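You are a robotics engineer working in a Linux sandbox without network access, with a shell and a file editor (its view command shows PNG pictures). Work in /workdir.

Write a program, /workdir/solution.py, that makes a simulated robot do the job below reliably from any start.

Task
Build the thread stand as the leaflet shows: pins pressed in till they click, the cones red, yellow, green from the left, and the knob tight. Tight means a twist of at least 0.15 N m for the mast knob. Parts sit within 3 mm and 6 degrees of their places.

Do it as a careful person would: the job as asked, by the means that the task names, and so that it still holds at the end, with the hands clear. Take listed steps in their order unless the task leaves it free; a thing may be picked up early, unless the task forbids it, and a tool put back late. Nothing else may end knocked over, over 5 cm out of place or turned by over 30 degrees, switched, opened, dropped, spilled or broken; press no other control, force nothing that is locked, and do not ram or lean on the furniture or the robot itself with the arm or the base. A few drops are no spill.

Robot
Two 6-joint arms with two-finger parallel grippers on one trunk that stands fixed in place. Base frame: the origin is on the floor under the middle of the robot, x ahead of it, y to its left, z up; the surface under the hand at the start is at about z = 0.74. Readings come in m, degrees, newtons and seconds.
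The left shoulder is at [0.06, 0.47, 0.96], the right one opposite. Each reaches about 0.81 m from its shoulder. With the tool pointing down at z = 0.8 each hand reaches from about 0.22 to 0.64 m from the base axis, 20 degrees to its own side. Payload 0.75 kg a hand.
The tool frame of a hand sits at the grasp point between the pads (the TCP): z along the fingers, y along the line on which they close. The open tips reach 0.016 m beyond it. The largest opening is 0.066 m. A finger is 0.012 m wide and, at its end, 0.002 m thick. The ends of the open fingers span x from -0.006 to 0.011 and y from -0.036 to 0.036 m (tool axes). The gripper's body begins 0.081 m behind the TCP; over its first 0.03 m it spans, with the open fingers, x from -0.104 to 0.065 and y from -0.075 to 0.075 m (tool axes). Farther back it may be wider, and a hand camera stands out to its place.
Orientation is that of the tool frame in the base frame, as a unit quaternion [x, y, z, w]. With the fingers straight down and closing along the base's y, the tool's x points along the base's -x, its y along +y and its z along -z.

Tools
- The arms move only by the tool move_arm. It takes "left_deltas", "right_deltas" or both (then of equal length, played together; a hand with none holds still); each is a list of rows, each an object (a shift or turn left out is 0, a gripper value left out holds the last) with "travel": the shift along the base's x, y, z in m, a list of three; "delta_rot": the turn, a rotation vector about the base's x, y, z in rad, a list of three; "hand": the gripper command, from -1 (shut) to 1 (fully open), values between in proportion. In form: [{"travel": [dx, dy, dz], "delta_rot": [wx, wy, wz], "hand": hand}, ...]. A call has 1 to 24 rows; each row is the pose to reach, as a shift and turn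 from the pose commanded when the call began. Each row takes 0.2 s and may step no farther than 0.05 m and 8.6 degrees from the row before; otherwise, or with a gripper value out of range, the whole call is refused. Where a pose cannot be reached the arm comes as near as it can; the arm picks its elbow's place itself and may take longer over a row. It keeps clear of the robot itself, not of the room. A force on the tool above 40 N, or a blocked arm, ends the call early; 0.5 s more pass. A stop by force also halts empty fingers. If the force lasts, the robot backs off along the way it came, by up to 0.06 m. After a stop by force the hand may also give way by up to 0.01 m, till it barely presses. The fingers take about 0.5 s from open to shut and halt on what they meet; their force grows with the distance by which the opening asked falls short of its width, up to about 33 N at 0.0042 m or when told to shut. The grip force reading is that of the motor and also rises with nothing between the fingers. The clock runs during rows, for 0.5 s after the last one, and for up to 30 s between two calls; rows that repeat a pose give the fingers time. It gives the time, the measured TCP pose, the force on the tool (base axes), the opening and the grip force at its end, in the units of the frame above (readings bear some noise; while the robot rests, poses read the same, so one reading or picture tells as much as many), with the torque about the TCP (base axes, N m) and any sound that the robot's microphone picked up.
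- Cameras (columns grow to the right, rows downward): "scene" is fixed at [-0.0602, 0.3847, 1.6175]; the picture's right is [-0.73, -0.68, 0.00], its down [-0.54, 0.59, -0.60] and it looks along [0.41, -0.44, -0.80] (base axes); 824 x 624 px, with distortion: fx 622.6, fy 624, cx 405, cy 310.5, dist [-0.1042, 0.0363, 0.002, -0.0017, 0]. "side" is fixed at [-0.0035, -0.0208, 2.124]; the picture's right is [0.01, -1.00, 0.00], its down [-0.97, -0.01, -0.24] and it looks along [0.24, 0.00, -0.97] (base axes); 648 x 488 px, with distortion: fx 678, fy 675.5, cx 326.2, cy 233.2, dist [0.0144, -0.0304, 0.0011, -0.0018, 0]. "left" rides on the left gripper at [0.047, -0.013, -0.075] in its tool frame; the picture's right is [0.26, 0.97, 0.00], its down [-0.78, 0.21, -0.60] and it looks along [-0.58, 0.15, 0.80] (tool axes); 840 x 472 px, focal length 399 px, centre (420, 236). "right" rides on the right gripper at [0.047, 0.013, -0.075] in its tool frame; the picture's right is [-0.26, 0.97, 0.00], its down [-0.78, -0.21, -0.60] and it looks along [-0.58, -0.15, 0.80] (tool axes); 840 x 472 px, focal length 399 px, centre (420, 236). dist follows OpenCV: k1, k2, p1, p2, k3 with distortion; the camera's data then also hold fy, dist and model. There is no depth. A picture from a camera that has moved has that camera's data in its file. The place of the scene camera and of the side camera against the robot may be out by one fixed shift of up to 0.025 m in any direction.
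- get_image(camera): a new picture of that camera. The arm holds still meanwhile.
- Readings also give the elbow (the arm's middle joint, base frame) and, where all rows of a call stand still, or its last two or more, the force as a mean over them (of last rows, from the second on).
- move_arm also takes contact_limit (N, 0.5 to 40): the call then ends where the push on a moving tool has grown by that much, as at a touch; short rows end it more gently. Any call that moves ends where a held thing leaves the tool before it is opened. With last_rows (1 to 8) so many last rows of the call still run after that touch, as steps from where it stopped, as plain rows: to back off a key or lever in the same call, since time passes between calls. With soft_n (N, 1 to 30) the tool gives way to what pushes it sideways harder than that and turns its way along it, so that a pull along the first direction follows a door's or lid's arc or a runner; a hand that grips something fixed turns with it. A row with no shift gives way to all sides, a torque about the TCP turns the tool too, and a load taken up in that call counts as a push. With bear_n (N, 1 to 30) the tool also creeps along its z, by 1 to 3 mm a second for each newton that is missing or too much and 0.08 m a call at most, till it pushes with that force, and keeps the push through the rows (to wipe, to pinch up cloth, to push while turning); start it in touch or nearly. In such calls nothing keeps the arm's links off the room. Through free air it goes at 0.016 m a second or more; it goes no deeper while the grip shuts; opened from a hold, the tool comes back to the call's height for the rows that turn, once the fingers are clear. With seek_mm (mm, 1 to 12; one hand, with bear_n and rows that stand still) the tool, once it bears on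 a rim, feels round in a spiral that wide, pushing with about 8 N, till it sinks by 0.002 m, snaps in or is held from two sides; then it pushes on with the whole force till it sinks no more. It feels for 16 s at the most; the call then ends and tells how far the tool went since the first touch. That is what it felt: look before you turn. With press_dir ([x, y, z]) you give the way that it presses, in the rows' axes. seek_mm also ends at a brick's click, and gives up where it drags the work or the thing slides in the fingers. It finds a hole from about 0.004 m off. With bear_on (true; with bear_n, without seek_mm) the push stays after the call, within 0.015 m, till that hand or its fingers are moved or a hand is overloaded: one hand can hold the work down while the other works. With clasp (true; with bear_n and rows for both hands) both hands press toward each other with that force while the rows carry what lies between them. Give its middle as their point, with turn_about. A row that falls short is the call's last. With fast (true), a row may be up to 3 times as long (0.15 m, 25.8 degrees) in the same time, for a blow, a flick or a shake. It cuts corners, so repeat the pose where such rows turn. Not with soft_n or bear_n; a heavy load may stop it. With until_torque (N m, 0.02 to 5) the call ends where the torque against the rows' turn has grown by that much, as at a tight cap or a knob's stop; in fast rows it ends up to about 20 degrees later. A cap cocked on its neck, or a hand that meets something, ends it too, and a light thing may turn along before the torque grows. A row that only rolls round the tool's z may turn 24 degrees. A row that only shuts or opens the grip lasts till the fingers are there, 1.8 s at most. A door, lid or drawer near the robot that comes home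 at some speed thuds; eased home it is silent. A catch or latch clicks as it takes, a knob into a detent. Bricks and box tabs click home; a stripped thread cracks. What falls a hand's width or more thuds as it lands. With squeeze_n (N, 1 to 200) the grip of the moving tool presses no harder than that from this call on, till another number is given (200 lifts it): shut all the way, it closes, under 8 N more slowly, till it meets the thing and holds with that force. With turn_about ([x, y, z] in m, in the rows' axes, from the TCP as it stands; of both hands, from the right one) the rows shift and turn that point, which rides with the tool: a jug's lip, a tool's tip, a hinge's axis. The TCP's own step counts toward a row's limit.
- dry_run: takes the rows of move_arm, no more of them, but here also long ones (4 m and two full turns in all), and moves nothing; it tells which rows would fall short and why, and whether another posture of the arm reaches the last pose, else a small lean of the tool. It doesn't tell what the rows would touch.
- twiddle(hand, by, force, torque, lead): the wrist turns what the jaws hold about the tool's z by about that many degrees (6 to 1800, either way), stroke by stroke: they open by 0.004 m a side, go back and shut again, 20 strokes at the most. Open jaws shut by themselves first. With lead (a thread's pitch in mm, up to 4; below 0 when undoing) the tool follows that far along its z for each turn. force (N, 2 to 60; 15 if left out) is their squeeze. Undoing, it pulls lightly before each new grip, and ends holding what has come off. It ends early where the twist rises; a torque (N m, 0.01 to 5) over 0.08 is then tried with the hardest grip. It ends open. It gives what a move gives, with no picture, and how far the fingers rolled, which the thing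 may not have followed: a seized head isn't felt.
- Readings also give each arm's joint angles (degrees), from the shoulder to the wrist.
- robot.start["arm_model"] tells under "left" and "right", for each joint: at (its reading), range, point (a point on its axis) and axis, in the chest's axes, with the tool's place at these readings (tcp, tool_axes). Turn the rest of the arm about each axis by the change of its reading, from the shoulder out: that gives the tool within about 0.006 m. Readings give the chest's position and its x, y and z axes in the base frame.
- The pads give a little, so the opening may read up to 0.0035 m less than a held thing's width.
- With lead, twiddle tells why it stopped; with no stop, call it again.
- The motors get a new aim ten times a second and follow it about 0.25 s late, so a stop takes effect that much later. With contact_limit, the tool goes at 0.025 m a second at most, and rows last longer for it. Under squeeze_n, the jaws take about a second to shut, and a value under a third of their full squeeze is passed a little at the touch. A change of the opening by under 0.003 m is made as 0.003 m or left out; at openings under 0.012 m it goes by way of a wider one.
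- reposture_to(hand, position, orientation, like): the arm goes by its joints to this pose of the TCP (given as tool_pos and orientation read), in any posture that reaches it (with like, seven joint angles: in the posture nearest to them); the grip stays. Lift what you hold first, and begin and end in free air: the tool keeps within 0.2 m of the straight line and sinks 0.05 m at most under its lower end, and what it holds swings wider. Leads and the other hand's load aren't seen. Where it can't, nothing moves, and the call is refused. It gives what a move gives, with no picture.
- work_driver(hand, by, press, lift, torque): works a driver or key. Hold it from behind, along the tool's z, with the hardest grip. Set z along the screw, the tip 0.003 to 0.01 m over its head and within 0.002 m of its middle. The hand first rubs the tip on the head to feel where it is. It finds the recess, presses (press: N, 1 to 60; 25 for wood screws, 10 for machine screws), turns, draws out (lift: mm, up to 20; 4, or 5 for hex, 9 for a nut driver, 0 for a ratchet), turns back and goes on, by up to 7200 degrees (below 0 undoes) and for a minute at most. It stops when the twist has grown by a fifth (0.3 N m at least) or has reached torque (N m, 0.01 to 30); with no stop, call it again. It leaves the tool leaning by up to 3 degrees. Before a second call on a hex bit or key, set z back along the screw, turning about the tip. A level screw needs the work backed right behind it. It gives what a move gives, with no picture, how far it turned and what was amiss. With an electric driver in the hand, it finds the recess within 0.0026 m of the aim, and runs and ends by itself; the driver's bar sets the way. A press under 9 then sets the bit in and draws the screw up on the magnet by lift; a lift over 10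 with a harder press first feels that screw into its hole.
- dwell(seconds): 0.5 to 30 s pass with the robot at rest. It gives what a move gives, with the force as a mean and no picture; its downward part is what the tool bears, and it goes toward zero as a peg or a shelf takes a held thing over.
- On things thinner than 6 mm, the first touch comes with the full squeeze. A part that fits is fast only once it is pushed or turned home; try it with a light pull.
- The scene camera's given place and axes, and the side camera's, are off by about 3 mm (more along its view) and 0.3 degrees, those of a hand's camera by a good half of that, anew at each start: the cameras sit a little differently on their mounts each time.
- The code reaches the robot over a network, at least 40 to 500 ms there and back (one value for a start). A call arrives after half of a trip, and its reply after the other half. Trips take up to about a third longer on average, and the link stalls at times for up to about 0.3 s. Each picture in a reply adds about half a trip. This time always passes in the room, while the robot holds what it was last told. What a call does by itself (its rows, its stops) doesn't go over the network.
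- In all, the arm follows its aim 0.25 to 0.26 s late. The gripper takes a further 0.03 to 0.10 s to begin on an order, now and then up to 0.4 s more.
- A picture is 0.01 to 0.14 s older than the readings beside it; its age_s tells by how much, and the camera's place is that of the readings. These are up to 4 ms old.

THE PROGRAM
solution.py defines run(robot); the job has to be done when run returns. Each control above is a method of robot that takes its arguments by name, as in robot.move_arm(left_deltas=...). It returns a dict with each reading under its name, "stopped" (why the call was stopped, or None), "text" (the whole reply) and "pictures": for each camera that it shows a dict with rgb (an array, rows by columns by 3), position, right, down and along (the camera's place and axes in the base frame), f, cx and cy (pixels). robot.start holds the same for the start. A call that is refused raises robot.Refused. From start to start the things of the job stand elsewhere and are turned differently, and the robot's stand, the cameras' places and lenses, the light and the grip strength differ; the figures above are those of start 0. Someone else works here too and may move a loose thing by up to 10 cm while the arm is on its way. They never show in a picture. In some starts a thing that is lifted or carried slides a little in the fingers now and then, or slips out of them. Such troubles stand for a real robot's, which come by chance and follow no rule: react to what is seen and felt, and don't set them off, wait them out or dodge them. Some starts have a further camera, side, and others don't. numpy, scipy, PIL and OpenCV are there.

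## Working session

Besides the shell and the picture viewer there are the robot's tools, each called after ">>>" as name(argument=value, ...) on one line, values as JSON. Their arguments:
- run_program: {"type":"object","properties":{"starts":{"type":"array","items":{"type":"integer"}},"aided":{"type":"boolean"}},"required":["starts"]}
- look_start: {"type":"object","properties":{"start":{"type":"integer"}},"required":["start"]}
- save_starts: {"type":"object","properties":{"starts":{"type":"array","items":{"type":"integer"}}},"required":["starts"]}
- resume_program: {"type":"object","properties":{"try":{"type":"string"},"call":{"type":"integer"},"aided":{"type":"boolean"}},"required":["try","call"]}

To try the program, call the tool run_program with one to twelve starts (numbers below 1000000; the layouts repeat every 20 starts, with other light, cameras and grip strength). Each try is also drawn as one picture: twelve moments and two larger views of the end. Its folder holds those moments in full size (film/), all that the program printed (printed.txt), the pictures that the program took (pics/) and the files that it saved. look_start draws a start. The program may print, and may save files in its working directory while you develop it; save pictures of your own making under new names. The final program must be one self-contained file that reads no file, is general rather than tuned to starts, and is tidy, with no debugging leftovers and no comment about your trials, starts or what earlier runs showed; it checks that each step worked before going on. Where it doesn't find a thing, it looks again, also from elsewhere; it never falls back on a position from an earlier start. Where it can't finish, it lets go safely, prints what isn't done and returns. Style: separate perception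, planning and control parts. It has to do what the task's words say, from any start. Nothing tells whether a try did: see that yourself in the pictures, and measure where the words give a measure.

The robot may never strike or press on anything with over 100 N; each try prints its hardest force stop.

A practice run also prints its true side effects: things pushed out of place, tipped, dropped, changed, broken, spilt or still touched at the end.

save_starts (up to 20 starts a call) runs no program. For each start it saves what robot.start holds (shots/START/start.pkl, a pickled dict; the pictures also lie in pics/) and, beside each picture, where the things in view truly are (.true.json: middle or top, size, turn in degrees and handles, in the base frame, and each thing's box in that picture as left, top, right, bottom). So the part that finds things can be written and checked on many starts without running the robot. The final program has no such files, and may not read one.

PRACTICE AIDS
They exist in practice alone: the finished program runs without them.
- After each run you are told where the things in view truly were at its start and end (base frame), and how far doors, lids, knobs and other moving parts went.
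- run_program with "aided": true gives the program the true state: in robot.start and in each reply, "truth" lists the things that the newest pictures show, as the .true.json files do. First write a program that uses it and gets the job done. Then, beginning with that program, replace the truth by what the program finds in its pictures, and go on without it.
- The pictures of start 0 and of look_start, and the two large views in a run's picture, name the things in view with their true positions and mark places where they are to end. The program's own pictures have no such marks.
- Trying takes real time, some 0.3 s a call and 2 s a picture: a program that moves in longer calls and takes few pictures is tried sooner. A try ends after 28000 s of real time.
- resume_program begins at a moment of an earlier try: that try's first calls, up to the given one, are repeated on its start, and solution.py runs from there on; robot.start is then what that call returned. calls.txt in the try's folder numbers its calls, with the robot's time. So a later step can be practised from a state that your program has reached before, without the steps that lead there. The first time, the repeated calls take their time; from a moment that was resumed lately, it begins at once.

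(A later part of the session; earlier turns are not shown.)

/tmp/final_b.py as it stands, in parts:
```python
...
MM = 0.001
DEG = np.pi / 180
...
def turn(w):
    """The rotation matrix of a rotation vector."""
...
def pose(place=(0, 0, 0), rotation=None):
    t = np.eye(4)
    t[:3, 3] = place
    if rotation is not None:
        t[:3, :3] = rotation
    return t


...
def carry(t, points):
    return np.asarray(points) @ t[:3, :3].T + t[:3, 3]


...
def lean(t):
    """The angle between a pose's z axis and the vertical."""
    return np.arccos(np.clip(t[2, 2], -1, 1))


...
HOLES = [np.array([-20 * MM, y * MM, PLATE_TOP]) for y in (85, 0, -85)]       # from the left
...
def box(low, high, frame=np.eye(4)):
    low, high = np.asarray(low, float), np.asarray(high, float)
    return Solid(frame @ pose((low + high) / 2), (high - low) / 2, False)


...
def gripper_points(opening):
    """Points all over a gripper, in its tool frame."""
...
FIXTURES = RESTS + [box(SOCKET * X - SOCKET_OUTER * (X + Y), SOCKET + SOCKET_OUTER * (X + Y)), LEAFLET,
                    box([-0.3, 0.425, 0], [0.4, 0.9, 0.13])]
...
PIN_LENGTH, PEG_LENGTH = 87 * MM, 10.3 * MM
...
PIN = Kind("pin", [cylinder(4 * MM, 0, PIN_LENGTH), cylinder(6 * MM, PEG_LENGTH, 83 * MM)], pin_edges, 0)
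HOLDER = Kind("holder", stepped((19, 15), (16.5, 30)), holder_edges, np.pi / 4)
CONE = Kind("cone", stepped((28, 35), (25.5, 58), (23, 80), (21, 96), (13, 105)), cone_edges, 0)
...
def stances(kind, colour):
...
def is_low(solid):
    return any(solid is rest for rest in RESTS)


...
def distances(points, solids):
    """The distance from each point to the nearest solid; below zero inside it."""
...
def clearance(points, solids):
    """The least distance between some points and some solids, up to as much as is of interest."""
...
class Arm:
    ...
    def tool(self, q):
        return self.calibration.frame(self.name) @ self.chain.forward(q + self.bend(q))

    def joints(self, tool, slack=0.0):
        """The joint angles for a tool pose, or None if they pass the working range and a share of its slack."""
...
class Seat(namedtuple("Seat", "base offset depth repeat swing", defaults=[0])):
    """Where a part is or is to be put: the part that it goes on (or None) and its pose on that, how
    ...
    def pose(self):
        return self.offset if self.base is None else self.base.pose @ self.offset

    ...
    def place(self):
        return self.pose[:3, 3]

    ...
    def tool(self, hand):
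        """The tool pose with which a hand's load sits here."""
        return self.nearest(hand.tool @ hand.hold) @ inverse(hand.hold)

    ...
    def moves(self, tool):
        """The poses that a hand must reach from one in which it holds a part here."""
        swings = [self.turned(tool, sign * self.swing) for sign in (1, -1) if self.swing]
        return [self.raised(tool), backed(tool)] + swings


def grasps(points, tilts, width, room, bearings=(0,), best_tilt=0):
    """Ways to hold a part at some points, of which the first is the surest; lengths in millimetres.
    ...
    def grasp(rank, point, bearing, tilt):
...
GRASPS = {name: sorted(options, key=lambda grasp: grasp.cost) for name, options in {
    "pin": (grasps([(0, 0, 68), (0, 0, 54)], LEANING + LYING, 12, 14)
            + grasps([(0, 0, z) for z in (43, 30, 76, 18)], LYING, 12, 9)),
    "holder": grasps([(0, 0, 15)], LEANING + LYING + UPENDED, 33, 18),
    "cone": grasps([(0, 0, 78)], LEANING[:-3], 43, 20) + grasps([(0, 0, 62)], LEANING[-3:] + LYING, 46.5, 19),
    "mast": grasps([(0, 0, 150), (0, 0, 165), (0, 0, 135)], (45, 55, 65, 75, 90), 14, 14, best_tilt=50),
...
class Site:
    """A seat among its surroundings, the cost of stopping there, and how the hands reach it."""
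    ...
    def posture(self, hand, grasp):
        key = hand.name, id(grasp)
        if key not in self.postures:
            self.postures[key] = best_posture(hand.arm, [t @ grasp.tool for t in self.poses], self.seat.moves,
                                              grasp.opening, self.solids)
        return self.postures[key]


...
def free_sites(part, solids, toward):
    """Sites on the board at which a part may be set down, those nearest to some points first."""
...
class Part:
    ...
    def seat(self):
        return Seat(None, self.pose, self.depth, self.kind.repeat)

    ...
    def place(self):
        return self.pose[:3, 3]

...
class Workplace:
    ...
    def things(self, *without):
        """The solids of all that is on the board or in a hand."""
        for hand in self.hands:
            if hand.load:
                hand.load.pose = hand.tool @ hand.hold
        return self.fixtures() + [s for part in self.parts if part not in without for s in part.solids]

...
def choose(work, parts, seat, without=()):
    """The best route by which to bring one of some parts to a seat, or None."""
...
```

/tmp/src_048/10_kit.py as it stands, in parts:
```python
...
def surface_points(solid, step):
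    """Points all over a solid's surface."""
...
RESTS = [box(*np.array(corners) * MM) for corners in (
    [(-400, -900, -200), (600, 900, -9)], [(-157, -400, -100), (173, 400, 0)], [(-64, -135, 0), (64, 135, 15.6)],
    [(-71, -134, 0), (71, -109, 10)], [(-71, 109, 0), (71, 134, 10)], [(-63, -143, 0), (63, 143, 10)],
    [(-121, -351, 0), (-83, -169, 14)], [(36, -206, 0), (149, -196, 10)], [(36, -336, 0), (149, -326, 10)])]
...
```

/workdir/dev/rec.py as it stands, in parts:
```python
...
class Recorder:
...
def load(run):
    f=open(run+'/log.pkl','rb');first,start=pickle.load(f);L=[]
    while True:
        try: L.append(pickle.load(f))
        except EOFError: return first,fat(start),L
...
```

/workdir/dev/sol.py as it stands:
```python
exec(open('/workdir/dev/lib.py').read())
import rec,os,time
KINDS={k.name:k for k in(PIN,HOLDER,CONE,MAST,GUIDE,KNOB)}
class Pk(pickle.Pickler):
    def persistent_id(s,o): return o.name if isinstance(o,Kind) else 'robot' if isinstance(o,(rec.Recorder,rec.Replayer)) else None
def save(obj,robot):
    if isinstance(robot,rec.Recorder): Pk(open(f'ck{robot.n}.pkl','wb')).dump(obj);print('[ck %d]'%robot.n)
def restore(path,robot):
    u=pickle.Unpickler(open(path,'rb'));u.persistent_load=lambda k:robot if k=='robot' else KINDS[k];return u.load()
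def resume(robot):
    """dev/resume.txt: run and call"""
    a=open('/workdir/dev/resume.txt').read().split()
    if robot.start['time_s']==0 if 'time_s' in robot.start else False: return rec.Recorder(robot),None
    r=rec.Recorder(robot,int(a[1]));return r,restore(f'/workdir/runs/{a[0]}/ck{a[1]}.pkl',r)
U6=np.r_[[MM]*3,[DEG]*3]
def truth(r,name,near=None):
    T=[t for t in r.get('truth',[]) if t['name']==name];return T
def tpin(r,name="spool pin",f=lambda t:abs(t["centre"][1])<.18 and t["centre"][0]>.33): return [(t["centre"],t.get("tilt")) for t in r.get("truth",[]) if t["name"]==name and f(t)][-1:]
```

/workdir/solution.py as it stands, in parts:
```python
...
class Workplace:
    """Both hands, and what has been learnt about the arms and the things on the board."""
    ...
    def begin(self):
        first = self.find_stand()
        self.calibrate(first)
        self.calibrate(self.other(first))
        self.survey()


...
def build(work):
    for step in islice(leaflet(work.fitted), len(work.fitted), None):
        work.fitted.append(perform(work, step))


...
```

View /workdir/runs/048_start56/film.png

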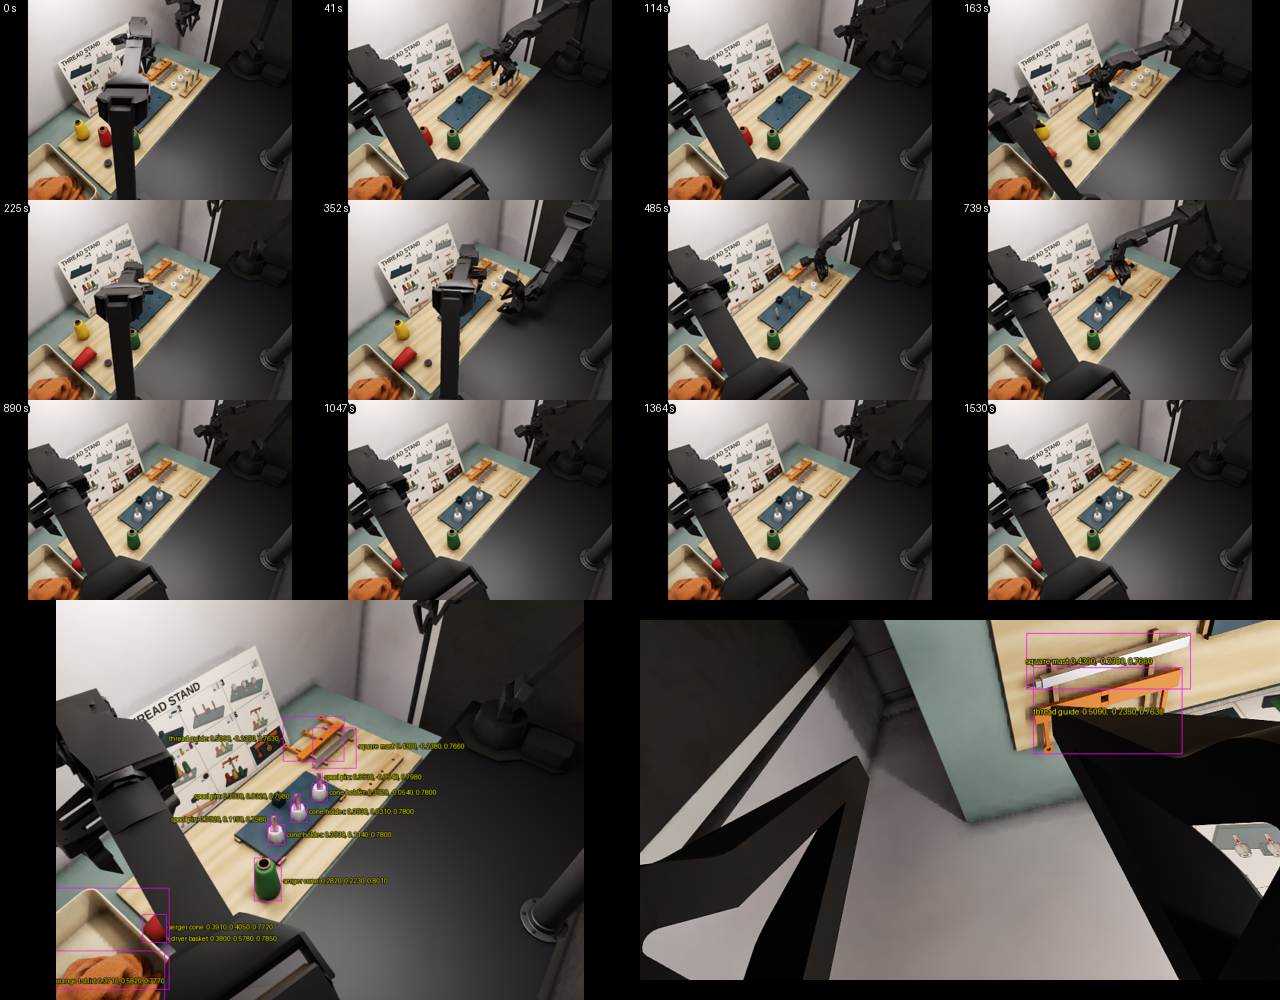

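```bash
cd /workdir; python -c "
from PIL import Image,ImageDraw
d='runs/048_start56/'
L=['film/02_114s','film/03_163s','film/04_225s','pics/078_left','pics/082_left','pics/123_left']
m=Image.new('RGB',(1500,660))
for k,n in enumerate(L):
    i=Image.open(d+n+'.png').convert('RGB')
    i=i.crop((0,160,560,584)).resize((500,379)) if k<3 else i.rotate(180).resize((500,281))
    ImageDraw.Draw(i).text((5,5),n,fill=(255,0,255));m.paste(i,(k%3*500,k//3*379))
m.save('/tmp/m.png')"; sed -n '56,66p;98,108p' runs/048_start56/calls.txt | tr '\n' ';'; grep -n -A22 "^SURROUNDINGS\|^GRIPPER_BOXES" solution.py | grep -v '^--' | head -64 | cut -c1-150
```

```text
56 129.5 s move_arm;57 131.5 s move_arm;58 135.4 s move_arm;59 136.5 s move_arm;60 140.2 s move_arm;61 140.3 s get_image;62 146.2 s move_arm;63 147.6 s move_arm;64 147.8 s get_image;65 148.1 s get_image;66 150.3 s move_arm;98 190.1 s move_arm;99 192.2 s move_arm;100 192.3 s get_image;101 192.7 s get_image;102 197.5 s move_arm;103 199.0 s move_arm;104 202.7 s move_arm;105 203.8 s move_arm;106 205.7 s move_arm;107 206.7 s move_arm;108 207.7 s move_arm;152:GRIPPER_BOXES = np.array([[[-104, -75, -111], [65, 75, -81]], [[-104, -45, -150], [45, 45, -111]],
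153-                          [[-45, -45, -240], [45, 45, -150]]]) * MM
154-
155-# A box, or a cylinder about its z axis, by the pose of its middle and its half sizes.
156-Solid = namedtuple("Solid", "pose half is_round")
157-
158-
159-def box(low, high, frame=np.eye(4)):
160-    low, high = np.asarray(low, float), np.asarray(high, float)
161-    return Solid(frame @ pose((low + high) / 2), (high - low) / 2, False)
162-
163-
164-def cylinder(radius, bottom, top):
165-    return Solid(pose(Z * (bottom + top) / 2), np.array([radius, radius, (top - bottom) / 2]), True)
166-
167-
168-def stepped(*steps):
169-    """Cylinders on one foot, each by its radius and height in millimetres."""
170-    return [cylinder(radius * MM, 0, height * MM) for radius, height in steps]
171-
172-
173-def surface_points(solid, step):
174-    """Points all over a solid's surface."""
220:SURROUNDINGS = [box([-0.4, -0.7, 0], [0.196, 0.7, 0.835]),
221-                box([-0.4, 0.6, 0], [1, 0.9, 2]), box([-0.4, -0.9, 0], [1, -0.6, 2])]
222-
223-
224-def camera_mount(side):
225-    """The nominal pose of a hand's camera in its tool frame; side is 1 for left, -1 for right."""
226-    along = unit([-0.5762, 0.1533 * side, 0.8028])
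227-    right = unit([0.2565 * side, 0.9665, 0])
228-    right = unit(right - along * (right @ along))
229-    return pose([0.047, -0.01254 * side, -0.0751], np.c_[right, np.cross(along, right), along])
230-
231-
232-# An edge is sampled as rows of (point, tangent, direction that leads off the surface).
233-def line(a, b, outward, count):
234-    a, b = np.asarray(a, float), np.asarray(b, float)
235-    along = 0.04 + 0.92 * (np.arange(count) + 0.5) / count
236-    return np.hstack([a + np.outer(along, b - a), np.tile(unit(b - a), (count, 1)),
237-                      np.tile(outward, (count, 1))])
238-
239-
240-def ring(centre, radius, count, start=0.0, end=2 * np.pi):
241-    angle = start + (np.arange(count) + 0.5) * (end - start) / count
242-    out = np.c_[np.cos(angle), np.sin(angle), np.zeros(count)]
```

View /tmp/m.png

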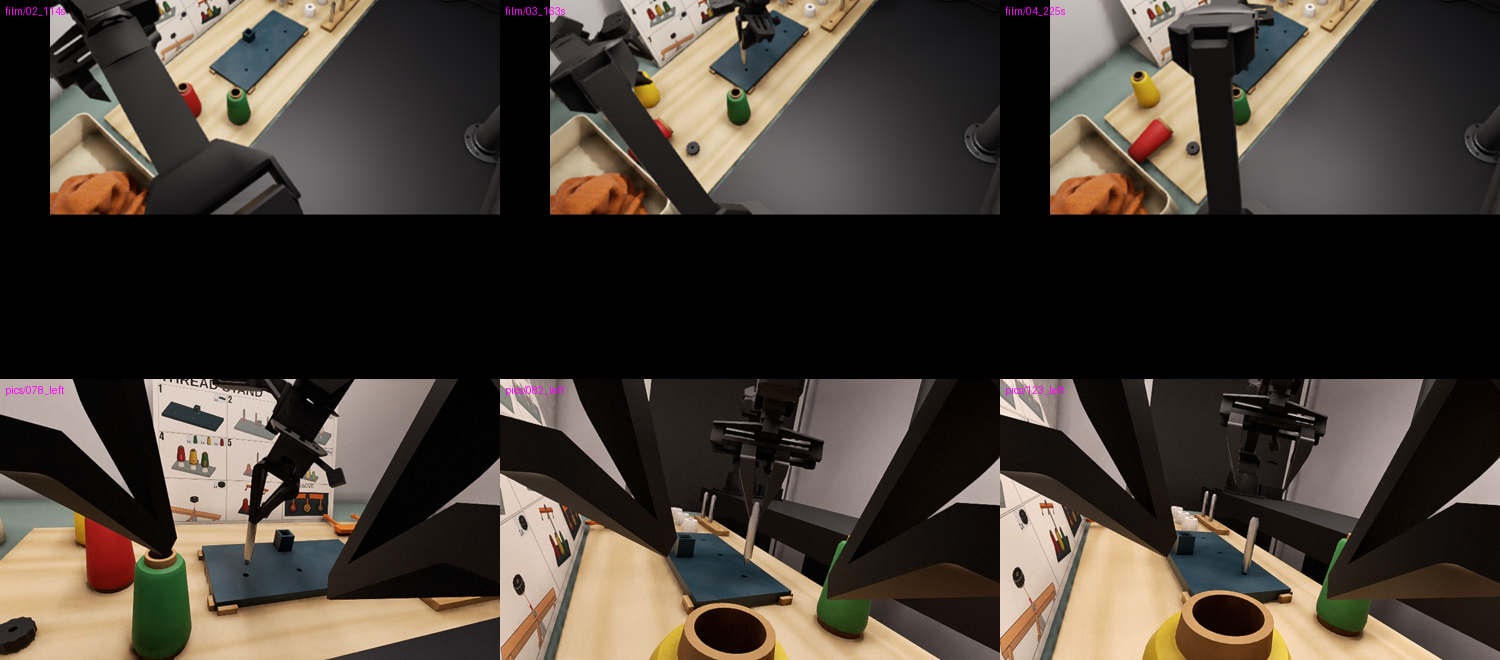

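```bash
cd /workdir; cat > dev/exp_short.py <<'E'
import sys;sys.path.insert(0,'/workdir/dev')
import sol
from sol import *
class Enough(BaseException): pass
def run(robot):
    r=rec.Recorder(robot);w=Workplace(r);w.begin();cp=sol.clear_path;paths=[]
    def clear_path(arm,start,goal,points,solids,*a):
        p=cp(arm,start,goal,points,solids,*a)
        if p is not None: Pk(open(f'path{r.n}.pkl','wb')).dump((w,arm.name,p,points,solids))
        return p
    sol.clear_path=clear_path
    def enter(*a,**k): raise Enough
    sol.enter=enter
    try: build(w)
    except Enough: pass
    r.get_image(camera='scene')
E
echo "exec(open('/workdir/dev/exp_short.py').read())" > solution.py
```

```text
(no output)
```

>>> run_program(starts=[56], aided=true)

```text
start 56: the program ran to its end; ended at 158 s after 71 calls; force stops 0; side effects: cs pin0 is still touched; picture: runs/049_start56/film.png
truly, at the start (base frame, m): cone holder middle [0.345, -0.17, 0.764], turned -90.0 degrees; serger cone middle [0.385, 0.284, 0.801], turned 106.0 degrees; cone holder middle [0.345, -0.24, 0.764], turned -90.0 degrees; serger cone middle [0.491, 0.325, 0.801], turned 87.0 degrees; cone holder middle [0.345, -0.31, 0.764], turned -90.0 degrees; serger cone middle [0.282, 0.223, 0.801], turned 33.0 degrees; square mast middle [0.43, -0.238, 0.766], turned 0.0 degrees; thread guide middle [0.509, -0.235, 0.763], turned 90.0 degrees; spool pin middle [0.27, -0.17, 0.795], turned -90.0 degrees; spool pin middle [0.27, -0.23, 0.795], turned -90.0 degrees; spool pin middle [0.27, -0.29, 0.795], turned -90.0 degrees; mast knob middle [0.307, 0.351, 0.757], turned -79.0 degrees; stand base middle [0.372, 0.03, 0.772], turned -90.0 degrees; cone stand board middle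 [0.38, 0.03, 0.751], turned -90.0 degrees; thread stand leaflet middle [0.625, 0.03, 0.883], turned -90.0 degrees
truly, at the end (base frame, m): cone holder middle [0.345, -0.17, 0.764], turned -90.0 degrees; serger cone middle [0.385, 0.284, 0.801], turned 106.0 degrees; cone holder middle [0.345, -0.24, 0.764], turned -90.0 degrees; serger cone middle [0.491, 0.325, 0.801], turned 87.0 degrees; cone holder middle [0.345, -0.31, 0.764], turned -90.0 degrees; serger cone middle [0.282, 0.223, 0.801], turned 33.0 degrees; square mast middle [0.43, -0.238, 0.766], turned -3.0 degrees; thread guide middle [0.509, -0.235, 0.763], turned 90.0 degrees; spool pin middle [0.352, 0.116, 0.825], turned -30.0 degrees; spool pin middle [0.27, -0.23, 0.795], turned -90.0 degrees; spool pin middle [0.27, -0.29, 0.795], turned -90.0 degrees; mast knob middle [0.307, 0.351, 0.757], turned -79.0 degrees; stand base middle [0.372, 0.03, 0.772], turned -90.0 degrees; cone stand board middle [0.38, 0.03, 0.751], turned -90.0 degrees; thread stand leaflet middle [0.625, 0.03, 0.883], turned -90.0 degrees; dryer basket middle [0.38, 0.573, 0.785], turned 0.0 degrees
```

```bash
cd /workdir; cp /tmp/final_b.py solution.py; d=runs/$(ls runs | tail -1); ls $d | grep path; cat > /tmp/p56.py <<'E'
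import sys;sys.path.insert(0,'/workdir/dev')
import sol
from sol import *
d=sys.argv[1];f=sorted(glob.glob(d+'/path*.pkl'),key=lambda f:int(f.split('path')[-1][:-4]))[-1];n0=int(f.split('path')[-1][:-4])
w,name,p,pts,S=restore(f,None);h=[h for h in w.hands if h.name==name][0];red=w.parts[0]
print(f,name,'red',red.place/MM,lean(red.pose)/DEG)
for i,q in enumerate(p):
    if i%2==0: t=h.arm.tool(q);print(i,np.round(q/DEG).astype(int),np.round(t[:3,3]/MM).astype(int),'red %.0f all %.0f'%(distances(carry(t,pts),red.solids).min()/MM,clearance(carry(t,pts),S)/MM))
first,start,L=rec.load(d)
for n,nm,a,r in L[n0-2:n0+4]:
    print(n,nm,len(a.get('left_deltas',[])),r.get('time_s'),r.get('left_joint angles'),r.get('stopped'),[(t['centre'],t['tilt']) for t in r.get('truth',[]) if t['name']=='serger cone'])
E
python /tmp/p56.py $d
```

```text
path46.pkl
path62.pkl
path64.pkl
path66.pkl
runs/049_start56/path66.pkl left red [ 13.13 254.42   0.43] 0.21339194998463942
0 [ 84 -16 138 -33  43  75] [-201  159  180] red 194 all 25
2 [ 84 -22 138 -33  49  75] [-194  176  207] red 196 all 25
4 [ 84 -27 138 -33  55  75] [-189  196  232] red 202 all 25
6 [ 80 -30 135 -29  64  63] [-176  222  254] red 206 all 25
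8 [ 74 -30 130 -24  71  48] [-167  242  269] red 213 all 25
10 [ 69 -26 126 -19  75  33] [-159  243  270] red 207 all 25
12 [ 63 -22 121 -14  78  18] [-151  243  271] red 201 all 25
14 [ 58 -18 117  -9  81   3] [-141  242  272] red 193 all 25
16 [ 52 -14 113  -4  85 -12] [-130  240  274] red 185 all 25
18 [ 46 -11 108   1  88 -27] [-117  238  277] red 177 all 25
20 [ 41  -7 104   6  92 -42] [-102  237  280] red 169 all 25
22 [ 35  -3  99  11  95 -56] [-85 237 284] red 163 all 25
24 [ 30   1  95  16  98 -71] [-65 239 288] red 159 all 25
26 [ 24   5  91  21 102 -86] [-43 244 293] red 160 all 25
28 [  19    9   86   27  105 -101] [-20 253 298] red 165 all 25
30 [  13   15   82   32  108 -116] [  9 264 295] red 166 all 25
32 [   8   25   78   37  105 -131] [ 58 276 253] red 134 all 25
34 [   6   32   76   38  100 -135] [ 84 277 204] red 93 all 25
36 [   6   38   76   38   94 -135] [ 99 274 151] red 60 all 25
65 move_arm 12 147.9 [84.2, -15.6, 0.0, 138.0, -33.4, 43.1, 74.7] None [([0.385, 0.284, 0.801], 0), ([0.491, 0.325, 0.801], 0), ([0.282, 0.223, 0.801], 0)]
66 get_image 0 None None None [([0.385, 0.284, 0.801], 0), ([0.491, 0.325, 0.801], 0), ([0.282, 0.223, 0.801], 0)]
67 move_arm 24 153.8 [6.0, 32.4, 0.0, 75.3, 38.0, 100.7, -135.4] None [([0.385, 0.284, 0.801], 0), ([0.491, 0.325, 0.801], 0), ([0.282, 0.223, 0.801], 0)]
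68 move_arm 4 155.4 [5.9, 41.2, 0.0, 75.1, 38.1, 91.9, -135.5] None [([0.385, 0.284, 0.801], 0), ([0.491, 0.325, 0.801], 0), ([0.282, 0.223, 0.801], 0)]
69 get_image 0 None None None [([0.385, 0.284, 0.801], 0), ([0.491, 0.325, 0.801], 0), ([0.282, 0.223, 0.801], 0)]
70 get_image 0 None None None [([0.385, 0.284, 0.801], 0), ([0.491, 0.325, 0.801], 0), ([0.282, 0.223, 0.801], 0)]
```

```bash
cd /workdir; cat > solution.py <<'E'
def run(robot):
    s = robot.start
    print(s.get("stopped"), s.get("heard"), s.get("left_joint angles"), s.get("left_tool_pos"), s.get("left_elbow"))
    r = robot.get_image(camera="scene")
    print([(t["centre"], t["tilt"]) for t in r.get("truth", []) if t["name"] == "serger cone"])
E
```

```text
(no output)
```

>>> resume_program(try="048_start56", call=62, aided=true)

```text
start 56: the program ran to its end; ended at 146 s after 1 calls; force stops 0; side effects: cs pin0 is still touched; picture: runs/050_start56/film.png
truly, at the start (base frame, m): cone holder middle [0.345, -0.17, 0.764], turned -90.0 degrees; serger cone middle [0.385, 0.284, 0.801], turned 106.0 degrees; cone holder middle [0.345, -0.24, 0.764], turned -90.0 degrees; serger cone middle [0.491, 0.325, 0.801], turned 87.0 degrees; cone holder middle [0.345, -0.31, 0.764], turned -90.0 degrees; serger cone middle [0.282, 0.223, 0.801], turned 33.0 degrees; square mast middle [0.43, -0.238, 0.766], turned 0.0 degrees; thread guide middle [0.509, -0.235, 0.763], turned 90.0 degrees; spool pin middle [0.27, -0.17, 0.795], turned -90.0 degrees; spool pin middle [0.27, -0.23, 0.795], turned -90.0 degrees; spool pin middle [0.27, -0.29, 0.795], turned -90.0 degrees; mast knob middle [0.307, 0.351, 0.757], turned -79.0 degrees; stand base middle [0.372, 0.03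, 0.772], turned -90.0 degrees; cone stand board middle [0.38, 0.03, 0.751], turned -90.0 degrees; thread stand leaflet middle [0.625, 0.03, 0.883], turned -90.0 degrees
truly, at the end (base frame, m): cone holder middle [0.345, -0.17, 0.764], turned -90.0 degrees; serger cone middle [0.385, 0.284, 0.801], turned 106.0 degrees; cone holder middle [0.345, -0.24, 0.764], turned -90.0 degrees; serger cone middle [0.491, 0.325, 0.801], turned 87.0 degrees; cone holder middle [0.345, -0.31, 0.764], turned -90.0 degrees; serger cone middle [0.282, 0.223, 0.801], turned 33.0 degrees; square mast middle [0.43, -0.238, 0.766], turned -3.0 degrees; thread guide middle [0.509, -0.235, 0.763], turned 90.0 degrees; spool pin middle [0.354, 0.116, 0.825], turned -30.0 degrees; spool pin middle [0.27, -0.23, 0.795], turned -90.0 degrees; spool pin middle [0.27, -0.29, 0.795], turned -90.0 degrees; mast knob middle [0.307, 0.351, 0.757], turned -79.0 degrees; stand base middle [0.372, 0.03, 0.772], turned -90.0 degrees; cone stand board middle [0.38, 0.03, 0.751], turned -90.0 degrees; thread stand leaflet middle [0.625, 0.03, 0.883], turned -90.0 degrees; orange t-shirt middle [0.371, 0.576, 0.777], its own corners (two of the hem, then the upper outer ends) [[0.375, 0.497, 0.746], [0.367, 0.569, 0.746], [0.469, 0.625, 0.746], [0.294, 0.521, 0.746]], the middle of its top edge [0.394, 0.66, 0.75], 20% lying open
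None None [5.9, 32.0, 0.0, 76.4, 37.7, 100.3, -135.5] [0.4563, 0.308, 0.9519] [0.2679, 0.448, 1.1831]
[([0.385, 0.284, 0.801], 0), ([0.491, 0.325, 0.801], 0), ([0.282, 0.223, 0.801], 0)]
```

```bash
cd /workdir; cp /tmp/final_b.py solution.py; python - <<'E'
import json,glob
for f in ('runs/048_start56/pics/078_left.json','runs/048_start56/pics/082_left.json'): d=json.load(open(f));print(f[-13:],d.get('position'),d.get('along'))
for f in sorted(glob.glob('runs/049_start56/pics/0[78]*_left.json')): d=json.load(open(f));print(f[-13:],d.get('position'),d.get('along'))
E
```

```text
078_left.json [0.0927, 0.219, 0.9733] [0.834, -0.3487, -0.4277]
082_left.json [0.5263, 0.3785, 0.8934] [-0.5183, -0.8454, -0.1293]
084_left.json [0.0914, 0.2182, 0.9724] [0.8359, -0.3484, -0.4242]
088_left.json [0.5276, 0.3775, 0.8924] [-0.5217, -0.8438, -0.1255]
```

```bash
cd /workdir; sed -n '62,80p' runs/048_start56/calls.txt | tr '\n' ';'; cat > solution.py <<'E'
def run(robot):
    s = robot.start
    print(s.get("stopped"), s.get("heard"), s.get("left_joint angles"), s.get("left_tool_pos"), s.get("left_wrist_force"))
    for i in range(2):
        r = robot.get_image(camera="scene")
        print([(t["centre"], t["tilt"]) for t in r.get("truth", []) if t["name"] == "serger cone"])
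        robot.dwell(seconds=4)
E
```

```text
62 146.2 s move_arm;63 147.6 s move_arm;64 147.8 s get_image;65 148.1 s get_image;66 150.3 s move_arm;67 151.9 s move_arm;68 153.1 s move_arm;69 154.2 s move_arm;70 155.2 s move_arm;71 157.1 s move_arm;72 158.1 s move_arm;73 159.2 s move_arm;74 160.2 s move_arm;75 161.3 s move_arm;76 163.2 s move_arm;77 165.3 s move_arm;78 166.3 s move_arm;79 167.4 s move_arm;80 168.4 s move_arm;
```

>>> resume_program(try="048_start56", call=66, aided=true)

```text
start 56: the program ran to its end; ended at 160 s after 4 calls; force stops 0; side effects: cs pin0 is still touched; picture: runs/051_start56/film.png
truly, at the start (base frame, m): cone holder middle [0.345, -0.17, 0.764], turned -90.0 degrees; serger cone middle [0.385, 0.284, 0.801], turned 106.0 degrees; cone holder middle [0.345, -0.24, 0.764], turned -90.0 degrees; serger cone middle [0.491, 0.325, 0.801], turned 87.0 degrees; cone holder middle [0.345, -0.31, 0.764], turned -90.0 degrees; serger cone middle [0.282, 0.223, 0.801], turned 33.0 degrees; square mast middle [0.43, -0.238, 0.766], turned 0.0 degrees; thread guide middle [0.509, -0.235, 0.763], turned 90.0 degrees; spool pin middle [0.27, -0.17, 0.795], turned -90.0 degrees; spool pin middle [0.27, -0.23, 0.795], turned -90.0 degrees; spool pin middle [0.27, -0.29, 0.795], turned -90.0 degrees; mast knob middle [0.307, 0.351, 0.757], turned -79.0 degrees; stand base middle [0.372, 0.03, 0.772], turned -90.0 degrees; cone stand board middle [0.38, 0.03, 0.751], turned -90.0 degrees; thread stand leaflet middle [0.625, 0.03, 0.883], turned -90.0 degrees
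truly, at the end (base frame, m): cone holder middle [0.345, -0.17, 0.764], turned -90.0 degrees; serger cone middle [0.391, 0.405, 0.772], turned -162.0 degrees; cone holder middle [0.345, -0.24, 0.764], turned -90.0 degrees; serger cone middle [0.491, 0.325, 0.801], turned 87.0 degrees; cone holder middle [0.345, -0.31, 0.764], turned -90.0 degrees; serger cone middle [0.282, 0.223, 0.801], turned 33.0 degrees; square mast middle [0.43, -0.238, 0.766], turned -8.0 degrees; thread guide middle [0.509, -0.235, 0.763], turned 90.0 degrees; spool pin middle [0.35, 0.118, 0.828], turned -30.0 degrees; spool pin middle [0.27, -0.23, 0.795], turned -90.0 degrees; spool pin middle [0.27, -0.29, 0.795], turned -90.0 degrees; mast knob middle [0.307, 0.351, 0.757], turned -79.0 degrees; stand base middle [0.372, 0.03, 0.772], turned -90.0 degrees; cone stand board middle [0.38, 0.03, 0.751], turned -90.0 degrees; thread stand leaflet middle [0.625, 0.03, 0.883], turned -90.0 degrees; dryer basket middle [0.38, 0.578, 0.785], turned 0.0 degrees
None None [5.8, 40.8, 0.0, 75.7, 38.0, 91.4, -135.6] [0.48, 0.3038, 0.8755] [-1.4, 0.2, 2.7]
[([0.391, 0.405, 0.772], 95), ([0.491, 0.325, 0.801], 0), ([0.282, 0.223, 0.801], 0)]
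[([0.391, 0.405, 0.772], 95), ([0.491, 0.325, 0.801], 0), ([0.282, 0.223, 0.801], 0)]
```

```bash
cd /workdir; cp /tmp/final_b.py solution.py; ls runs | tail -1
```

```text
051_start56
```

```bash
cd /workdir; cat > solution.py <<'E'
def run(robot):
    s = robot.start
    print(s.get("stopped"), s.get("heard"), s.get("left_joint angles"), s.get("left_tool_pos"), s.get("left_wrist_force"))
    for i in range(3):
        r = robot.get_image(camera="scene")
        print([(t["centre"], t["tilt"]) for t in r.get("truth", []) if t["name"] == "serger cone"][:1])
        robot.dwell(seconds=1)
E
```

```text
(no output)
```

>>> resume_program(try="048_start56", call=63, aided=true)

```text
start 56: the program ran to its end; ended at 153 s after 6 calls; force stops 0; side effects: cs pin0 is still touched; picture: runs/052_start56/film.png
truly, at the start (base frame, m): cone holder middle [0.345, -0.17, 0.764], turned -90.0 degrees; serger cone middle [0.385, 0.284, 0.801], turned 106.0 degrees; cone holder middle [0.345, -0.24, 0.764], turned -90.0 degrees; serger cone middle [0.491, 0.325, 0.801], turned 87.0 degrees; cone holder middle [0.345, -0.31, 0.764], turned -90.0 degrees; serger cone middle [0.282, 0.223, 0.801], turned 33.0 degrees; square mast middle [0.43, -0.238, 0.766], turned 0.0 degrees; thread guide middle [0.509, -0.235, 0.763], turned 90.0 degrees; spool pin middle [0.27, -0.17, 0.795], turned -90.0 degrees; spool pin middle [0.27, -0.23, 0.795], turned -90.0 degrees; spool pin middle [0.27, -0.29, 0.795], turned -90.0 degrees; mast knob middle [0.307, 0.351, 0.757], turned -79.0 degrees; stand base middle [0.372, 0.03, 0.772], turned -90.0 degrees; cone stand board middle [0.38, 0.03, 0.751], turned -90.0 degrees; thread stand leaflet middle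 [0.625, 0.03, 0.883], turned -90.0 degrees
truly, at the end (base frame, m): cone holder middle [0.345, -0.17, 0.764], turned -90.0 degrees; serger cone middle [0.391, 0.405, 0.772], turned -162.0 degrees; cone holder middle [0.345, -0.24, 0.764], turned -90.0 degrees; serger cone middle [0.491, 0.325, 0.801], turned 87.0 degrees; cone holder middle [0.345, -0.31, 0.764], turned -90.0 degrees; serger cone middle [0.282, 0.223, 0.801], turned 33.0 degrees; square mast middle [0.43, -0.238, 0.766], turned -8.0 degrees; thread guide middle [0.509, -0.235, 0.763], turned 90.0 degrees; spool pin middle [0.354, 0.116, 0.825], turned -30.0 degrees; spool pin middle [0.27, -0.23, 0.795], turned -90.0 degrees; spool pin middle [0.27, -0.29, 0.795], turned -90.0 degrees; mast knob middle [0.307, 0.351, 0.757], turned -79.0 degrees; stand base middle [0.372, 0.03, 0.772], turned -90.0 degrees; cone stand board middle [0.38, 0.03, 0.751], turned -90.0 degrees; thread stand leaflet middle [0.625, 0.03, 0.883], turned -90.0 degrees; dryer basket middle [0.38, 0.578, 0.785], turned 0.0 degrees
None None [5.8, 40.8, 0.0, 75.7, 38.0, 91.4, -135.6] [0.4802, 0.3037, 0.8762] [-0.8, 0.2, 3.0]
[([0.393, 0.365, 0.807], 29)]
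[([0.391, 0.405, 0.772], 95)]
[([0.391, 0.405, 0.772], 95)]
```

```bash
cd /workdir; cp /tmp/final_b.py solution.py; ls runs/052_start56/pics runs/050_start56/pics | tr '\n' ' '
```

```text
runs/050_start56/pics: 082_scene.json 082_scene.png  runs/052_start56/pics: 083_scene.json 083_scene.png 085_scene.json 085_scene.png 087_scene.json 087_scene.png 
```

```bash
cd /workdir; python -c "
from PIL import Image,ImageDraw
L=['runs/050_start56/pics/082_scene.png','runs/052_start56/pics/083_scene.png','runs/051_start56/film.png']
m=Image.new('RGB',(1500,500))
for k,n in enumerate(L):
    i=Image.open(n).convert('RGB')
    i=i.crop((0,150,420,570)).resize((500,500)) if k<2 else i.crop((640,620,1280,980)).resize((500,281))
    m.paste(i,(k*500,0))
m.save('/tmp/m.png')"; sed -n 205,222p solution.py; grep -n "^def stances" -A32 solution.py | cut -c1-140
```

```text
# The low things that parts rest on, and on which the fingers may close in: the table, the board,
# the plate and the blocks around it, the rack for the pins and the two rails.
RESTS = [box(*np.array(corners) * MM) for corners in (
    [(-400, -900, -200), (600, 900, -9)], [(-157, -400, -100), (173, 400, 0)], [(-64, -135, 0), (64, 135, 15.6)],
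    [(-71, -134, 0), (71, -109, 10)], [(-71, 109, 0), (71, 134, 10)], [(-63, -143, 0), (63, 143, 10)],
    [(-121, -351, 0), (-83, -169, 14)], [(36, -206, 0), (149, -196, 10)], [(36, -336, 0), (149, -326, 10)])]
BOARD = RESTS[1]
BEFORE_BOARD = box([-0.6, -0.9, TABLE_TOP], [-0.165, 0.9, TABLE_TOP])
# Besides these, the arms keep off the socket and out of the space behind the board, where the
# leaflet leans, and of that beside it.
LEAFLET = box([0, -0.23, 0], [0.2, 0.23, 0.34], pose([0.178, 0, TABLE_TOP], turn(Y * 25 * DEG)))
FIXTURES = RESTS + [box(SOCKET * X - SOCKET_OUTER * (X + Y), SOCKET + SOCKET_OUTER * (X + Y)), LEAFLET,
                    box([-0.3, 0.425, 0], [0.4, 0.9, 0.13])]
# In the robot's base frame: its own platform, and the space outside its shoulders.
SURROUNDINGS = [box([-0.4, -0.7, 0], [0.196, 0.7, 0.835]),
                box([-0.4, 0.6, 0], [1, 0.9, 2]), box([-0.4, -0.9, 0], [1, -0.6, 2])]

370:def stances(kind, colour):
371-    def stance(tilt, along, height, cuts, cost=np.inf):
372-        """Tilted by some degrees, with the point so many millimetres along its axis at a height."""
373-        return Stance(pose(height * MM * Z, turn(Y * tilt * DEG)) @ pose(-along * MM * Z),
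374-                      [cut if isinstance(cut, tuple) else (cut, colour, True) for cut in cuts], cost)
375-
376-    thread = [(height, colour, False) for height in (14, 50, 88)]
377-    return {"pin": [stance(0, 0, 3.3, [90]), stance(90, 43, 6, [7], 2.5), stance(90, 43, 15, [16]),
378-                    stance(90, 43, 24, [25]), stance(0, 0, 0, [86])],
379-            "holder": [stance(0, 0, 0, [29.5], 0.6), stance(96.3, 15, 16.4, [20], 2.5),
380-                       stance(180, 0, 30, [29.5])],
381-            "cone": [stance(0, 0, 0, thread + [(104.5, "black", True)], 0.6), stance(95.5, 52, 24.3, [30], 4)],
382-            "mast": [stance(90, 103, 17, [23.5, 19]), stance(90, 103, 7, [13.5, 9], 2.5)],
383-            "thread guide": [stance(0, 0, 10, [18]), stance(0, 0, 0, [8], 0.6)],
384-            "knob": [stance(0, 0, 0, [15.5], 0.6), stance(180, 0, 16, [10.5]), stance(90, 10.5, 14.8, [18], 2.5)],
385-            }[kind.name]
386-
387-
388-def is_oblong(kind, t):
389-    """Whether a part at some pose has a heading that matters."""
390-    return kind is GUIDE or 0.5 < lean(t) < np.pi - 0.5
391-
392-
393-def ground(points):
394-    """The height of the broad flat top, of the plate, the board or the table, under some points."""
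395-    on_plate = (np.abs(points[..., :2]) < PLATE_HALF).all(-1)
396-    on_board = (np.abs(points[..., :2] - BOARD_MIDDLE[:2]) < BOARD_HALF).all(-1)
397-    return np.select([on_plate, on_board], [PLATE_TOP, 0], TABLE_TOP)
398-
399-
400-def is_low(solid):
401-    return any(solid is rest for rest in RESTS)
402-
```

View /tmp/m.png

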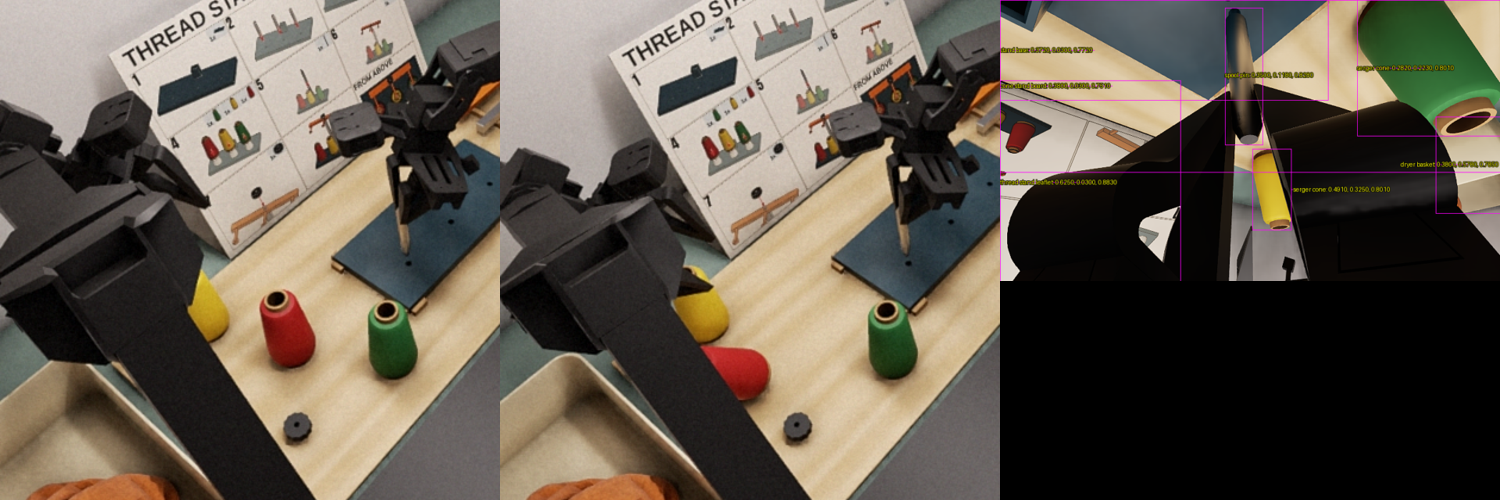

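```bash
cd /workdir; cat > /tmp/lie.py <<'E'
import sys;sys.path.insert(0,'/workdir/dev')
import sol
from sol import *
sol.dbg=lambda *a:None
seen={}
for d in sorted(glob.glob('runs/046_start*'))[:3]:
    first,start,L=rec.load(d)
    for r in [start]+[c[3] for c in L[:70]]:
        for t in r.get('truth',[]):
            if t['name'] in('dryer basket','orange t-shirt','stand base'): seen[d[-7:],t['name']]=(t['centre'],t.get('size'),t.get('foot_top_z'))
for k,v in seen.items(): print(k,v)
w=restore('runs/049_start56/path46.pkl',None)[0]
for h in w.hands: h.load=None
red=w.parts[0];pins=[p for p in w.parts if p.kind is PIN];hs=[p for p in w.parts if p.kind is HOLDER]
for p,hd,hole in zip(pins,hs,HOLES): p.pose=pose(hole-PEG_LENGTH*Z);hd.pose=pose(hole)
w.fitted=pins+hs;seat=Seat(pins[0],pose(PEG_LENGTH*Z),PIN_LENGTH-PEG_LENGTH,0)
st=stances(CONE,'red')[1].pose
red.pose=pose([.019,.375,0],turn(Z*85*DEG))@st
Pk(open('/tmp/lie.pkl','wb')).dump((w,seat))
for top in (.13,.11,.10,.09):
    FIXTURES[-1]=box([-0.3,0.425,0],[0.4,0.9,top]);t=time.time()
    r=choose(w,[red],seat)
    print(top,r and (round(r.cost,1),[(x.hand.name,round(x.grasp.cost,1),np.round(x.seat.place/MM),round(lean(x.seat.pose)/DEG)) for x in r.transfers]),'%.0f s'%(time.time()-t))
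E
python /tmp/lie.py
```

```text
('start28', 'stand base') ([0.372, 0.03, 0.772], [0.27, 0.128, 0.046], [0.749, 0.795])
('start28', 'orange t-shirt') ([0.371, 0.576, 0.777], None, None)
('start28', 'dryer basket') ([0.38, 0.573, 0.785], [0.31, 0.24, 0.09], [0.74, 0.83])
('start30', 'stand base') ([0.422, -0.02, 0.772], [0.27, 0.128, 0.046], [0.749, 0.795])
('start30', 'orange t-shirt') ([0.421, 0.526, 0.777], None, None)
('start30', 'dryer basket') ([0.43, 0.523, 0.785], [0.31, 0.24, 0.09], [0.74, 0.83])
('start31', 'stand base') ([0.372, 0.08, 0.772], [0.27, 0.128, 0.046], [0.749, 0.795])
('start31', 'orange t-shirt') ([0.371, 0.626, 0.777], None, None)
('start31', 'dryer basket') ([0.38, 0.623, 0.785], [0.31, 0.24, 0.09], [0.74, 0.83])
0.13 None 42 s
0.11 None 43 s
0.1 None 40 s
0.09 None 39 s
```

```bash
cd /workdir; cat > /tmp/lie2.py <<'E'
import sys;sys.path.insert(0,'/workdir/dev')
import sol
from sol import *
sol.dbg=lambda *a:None
w,seat=restore('/tmp/lie.pkl',None);red=w.parts[0];h=w.hands[0]
for top in (.13,.095):
    FIXTURES[-1]=box([-0.3,0.425,0],[0.4,0.9,top]);S=w.things(red);src=Site(red.seat,S);tgt=Site(seat,S);print('top',top,len(src.poses))
    for g in GRASPS['cone']:
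        tilt=np.degrees(np.arccos(-g.tool[2,2]))*np.sign(g.tool[0,2] or 1)
        if abs(tilt)<35: continue
        best=(-99,None)
        for t in src.poses:
            tool=t@g.tool
            if tool[2,2]<-.1 and all(h.arm.joints(e) is not None for e in [tool,*red.seat.moves(tool)]):
                P=carry(tool,gripper_points(g.opening));lo=clearance(P,[s for s in S if is_low(s)]);hi=clearance(P,[s for s in S if not is_low(s)])
                best=max(best,(round(min(lo,hi)/MM,1),round(lo/MM,1),round(hi/MM,1)),key=lambda b:b[0])
        print('  tilt %4.0f cost %.1f source %.1f target %.1f'%(tilt,g.cost,src.posture(h,g).cost,tgt.posture(h,g).cost),best)
print([(round(s.cost,1),np.round(s.seat.place[:2]/MM).astype(int).tolist(),round(lean(s.seat.pose)/DEG)) for s in free_sites(red,S,[x.arm.shoulder for x in w.hands])][::4])
E
python /tmp/lie2.py
```

```text
top 0.13 24
  tilt   38 cost 2.3 source inf target 0.1 (np.float64(-64.1), np.float64(-7.8), np.float64(-64.1))
  tilt  -38 cost 2.3 source inf target 0.0 (np.float64(-64.4), np.float64(-24.6), np.float64(-64.4))
  tilt   45 cost 3.2 source inf target 0.1 (np.float64(-64.6), np.float64(-26.9), np.float64(-64.6))
  tilt  -45 cost 3.2 source inf target 0.0 (np.float64(-63.4), np.float64(17.4), np.float64(-63.4))
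  tilt   52 cost 4.3 source inf target 0.1 (np.float64(-62.4), np.float64(17.5), np.float64(-62.4))
  tilt  -52 cost 4.3 source inf target 0.0 (np.float64(-60.1), np.float64(17.5), np.float64(-60.1))
  tilt   60 cost 4.5 source inf target 0.1 (np.float64(-63.9), np.float64(-14.4), np.float64(-63.9))
  tilt  -60 cost 4.5 source inf target 0.4 (np.float64(-63.4), np.float64(0.7), np.float64(-63.4))
  tilt   75 cost 4.5 source inf target inf (np.float64(-56.3), np.float64(18.5), np.float64(-56.3))
  tilt  -75 cost 4.5 source inf target inf (np.float64(-40.1), np.float64(18.5), np.float64(-40.1))
  tilt   90 cost 4.5 source inf target inf (np.float64(-23.4), np.float64(19.6), np.float64(-23.4))
  tilt  -90 cost 4.5 source inf target inf (np.float64(-19.0), np.float64(19.6), np.float64(-19.0))
top 0.095 24
  tilt   38 cost 2.3 source inf target 0.1 (np.float64(-53.6), np.float64(-52.8), np.float64(-53.6))
  tilt  -38 cost 2.3 source inf target 0.0 (np.float64(-46.6), np.float64(-38.4), np.float64(-46.6))
  tilt   45 cost 3.2 source inf target 0.1 (np.float64(-47.2), np.float64(-9.8), np.float64(-47.2))
  tilt  -45 cost 3.2 source inf target 0.0 (np.float64(-46.8), np.float64(-14.8), np.float64(-46.8))
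  tilt   52 cost 4.3 source inf target 0.1 (np.float64(-45.7), np.float64(17.5), np.float64(-45.7))
  tilt  -52 cost 4.3 source inf target 0.0 (np.float64(-45.8), np.float64(17.5), np.float64(-45.8))
  tilt   60 cost 4.5 source inf target 0.1 (np.float64(-46.4), np.float64(17.8), np.float64(-46.4))
  tilt  -60 cost 4.5 source inf target 0.4 (np.float64(-30.8), np.float64(17.8), np.float64(-30.8))
  tilt   75 cost 4.5 source inf target inf (np.float64(-21.3), np.float64(18.5), np.float64(-21.3))
  tilt  -75 cost 4.5 source inf target inf (np.float64(-14.8), np.float64(18.5), np.float64(-14.8))
  tilt   90 cost 4.5 source inf target inf (np.float64(-3.3), np.float64(19.6), np.float64(-3.3))
  tilt  -90 cost 4.5 source inf target inf (np.float64(-0.3), np.float64(19.6), np.float64(-0.3))
[(0.6, [-124, -32], 0), (0.6, [-124, -104], 0), (0.6, [140, -36], 0), (4, [-124, -48], 96), (4, [-124, -12], 96), (4, [98, -77], 96), (4, [142, 49], 96), (4, [98, 49], 96), (4, [98, -59], 96), (4, [56, 184], 96), (4, [41, 178], 96), (4, [-33, 178], 96), (4, [145, 138], 96), (4, [71, 186], 96), (4, [-49, 210], 96)]
```

```bash
cd /workdir; grep -n "^CONE = " -B1 -A4 src/10_kit.py | cut -c1-150; cat > /tmp/lie3.py <<'E'
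import sys;sys.path.insert(0,'/workdir/dev')
import sol
from sol import *
sol.dbg=lambda *a:None
w,seat=restore('/tmp/lie.pkl',None);red=w.parts[0];old=list(GRASPS['cone']);p56=red.pose
S=w.things(red);st=stances(CONE,'red')[1].pose;rng=np.random.default_rng(1);body=np.vstack([surface_points(s,8*MM) for s in CONE.solids])
basket=box([-.147,.423,0],[.163,.663,.081]);hard=[s for s in S if not is_low(s) and s is not FIXTURES[-1]]+[basket]+RESTS[2:]
P=[p56]
while len(P)<120:
    t=pose([rng.uniform(-.14,.15),rng.uniform(.14,.39),0],turn(Z*rng.uniform(0,6.283)))@st
    if clearance(carry(t,body),hard)>0: P.append(t)
def ok(G): return np.array([any(Site(Seat(None,t,0,0),S).posture(h,g).tool is not None for h in w.hands[:1] for g in G) for t in P])
a=ok([g for g in old if g.cost>4]);print('old',a.mean(),a[0])
for z,wd in((42,51),(30,53.5)):
    for tilts in((75,90),(105,),(120,),(135,)):
        b=ok(grasps([(0,0,z)],tilts,wd,66-wd));print(z,tilts,'%.2f'%(a|b).mean(),b[0])
E
timeout 570 python /tmp/lie3.py
```

```text
236-HOLDER = Kind("holder", stepped((19, 15), (16.5, 30)), holder_edges, np.pi / 4)
237:CONE = Kind("cone", stepped((28, 35), (25.5, 58), (23, 80), (21, 96), (13, 105)), cone_edges, 0)
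238-MAST = Kind("mast", MAST_BOXES + [cylinder(2.5 * MM, MAST_STUB, MAST_LENGTH)], mast_edges, np.pi / 2)
239-GUIDE = Kind("thread guide", [GUIDE_BAR] + GUIDE_ARMS + GUIDE_RINGS, guide_edges, 2 * np.pi)
240-KNOB = Kind("knob", [cylinder(15 * MM, 5 * MM, KNOB_HEIGHT), cylinder(8 * MM, 0, KNOB_HEIGHT)], knob_edges, 0)
241-
old 0.7083333333333334 False
42 (75, 90) 0.80 False
42 (105,) 0.82 True
42 (120,) 0.86 True
42 (135,) 0.82 True
30 (75, 90) 0.86 False
30 (105,) 0.88 True
30 (120,) 0.88 True
30 (135,) 0.82 True
```

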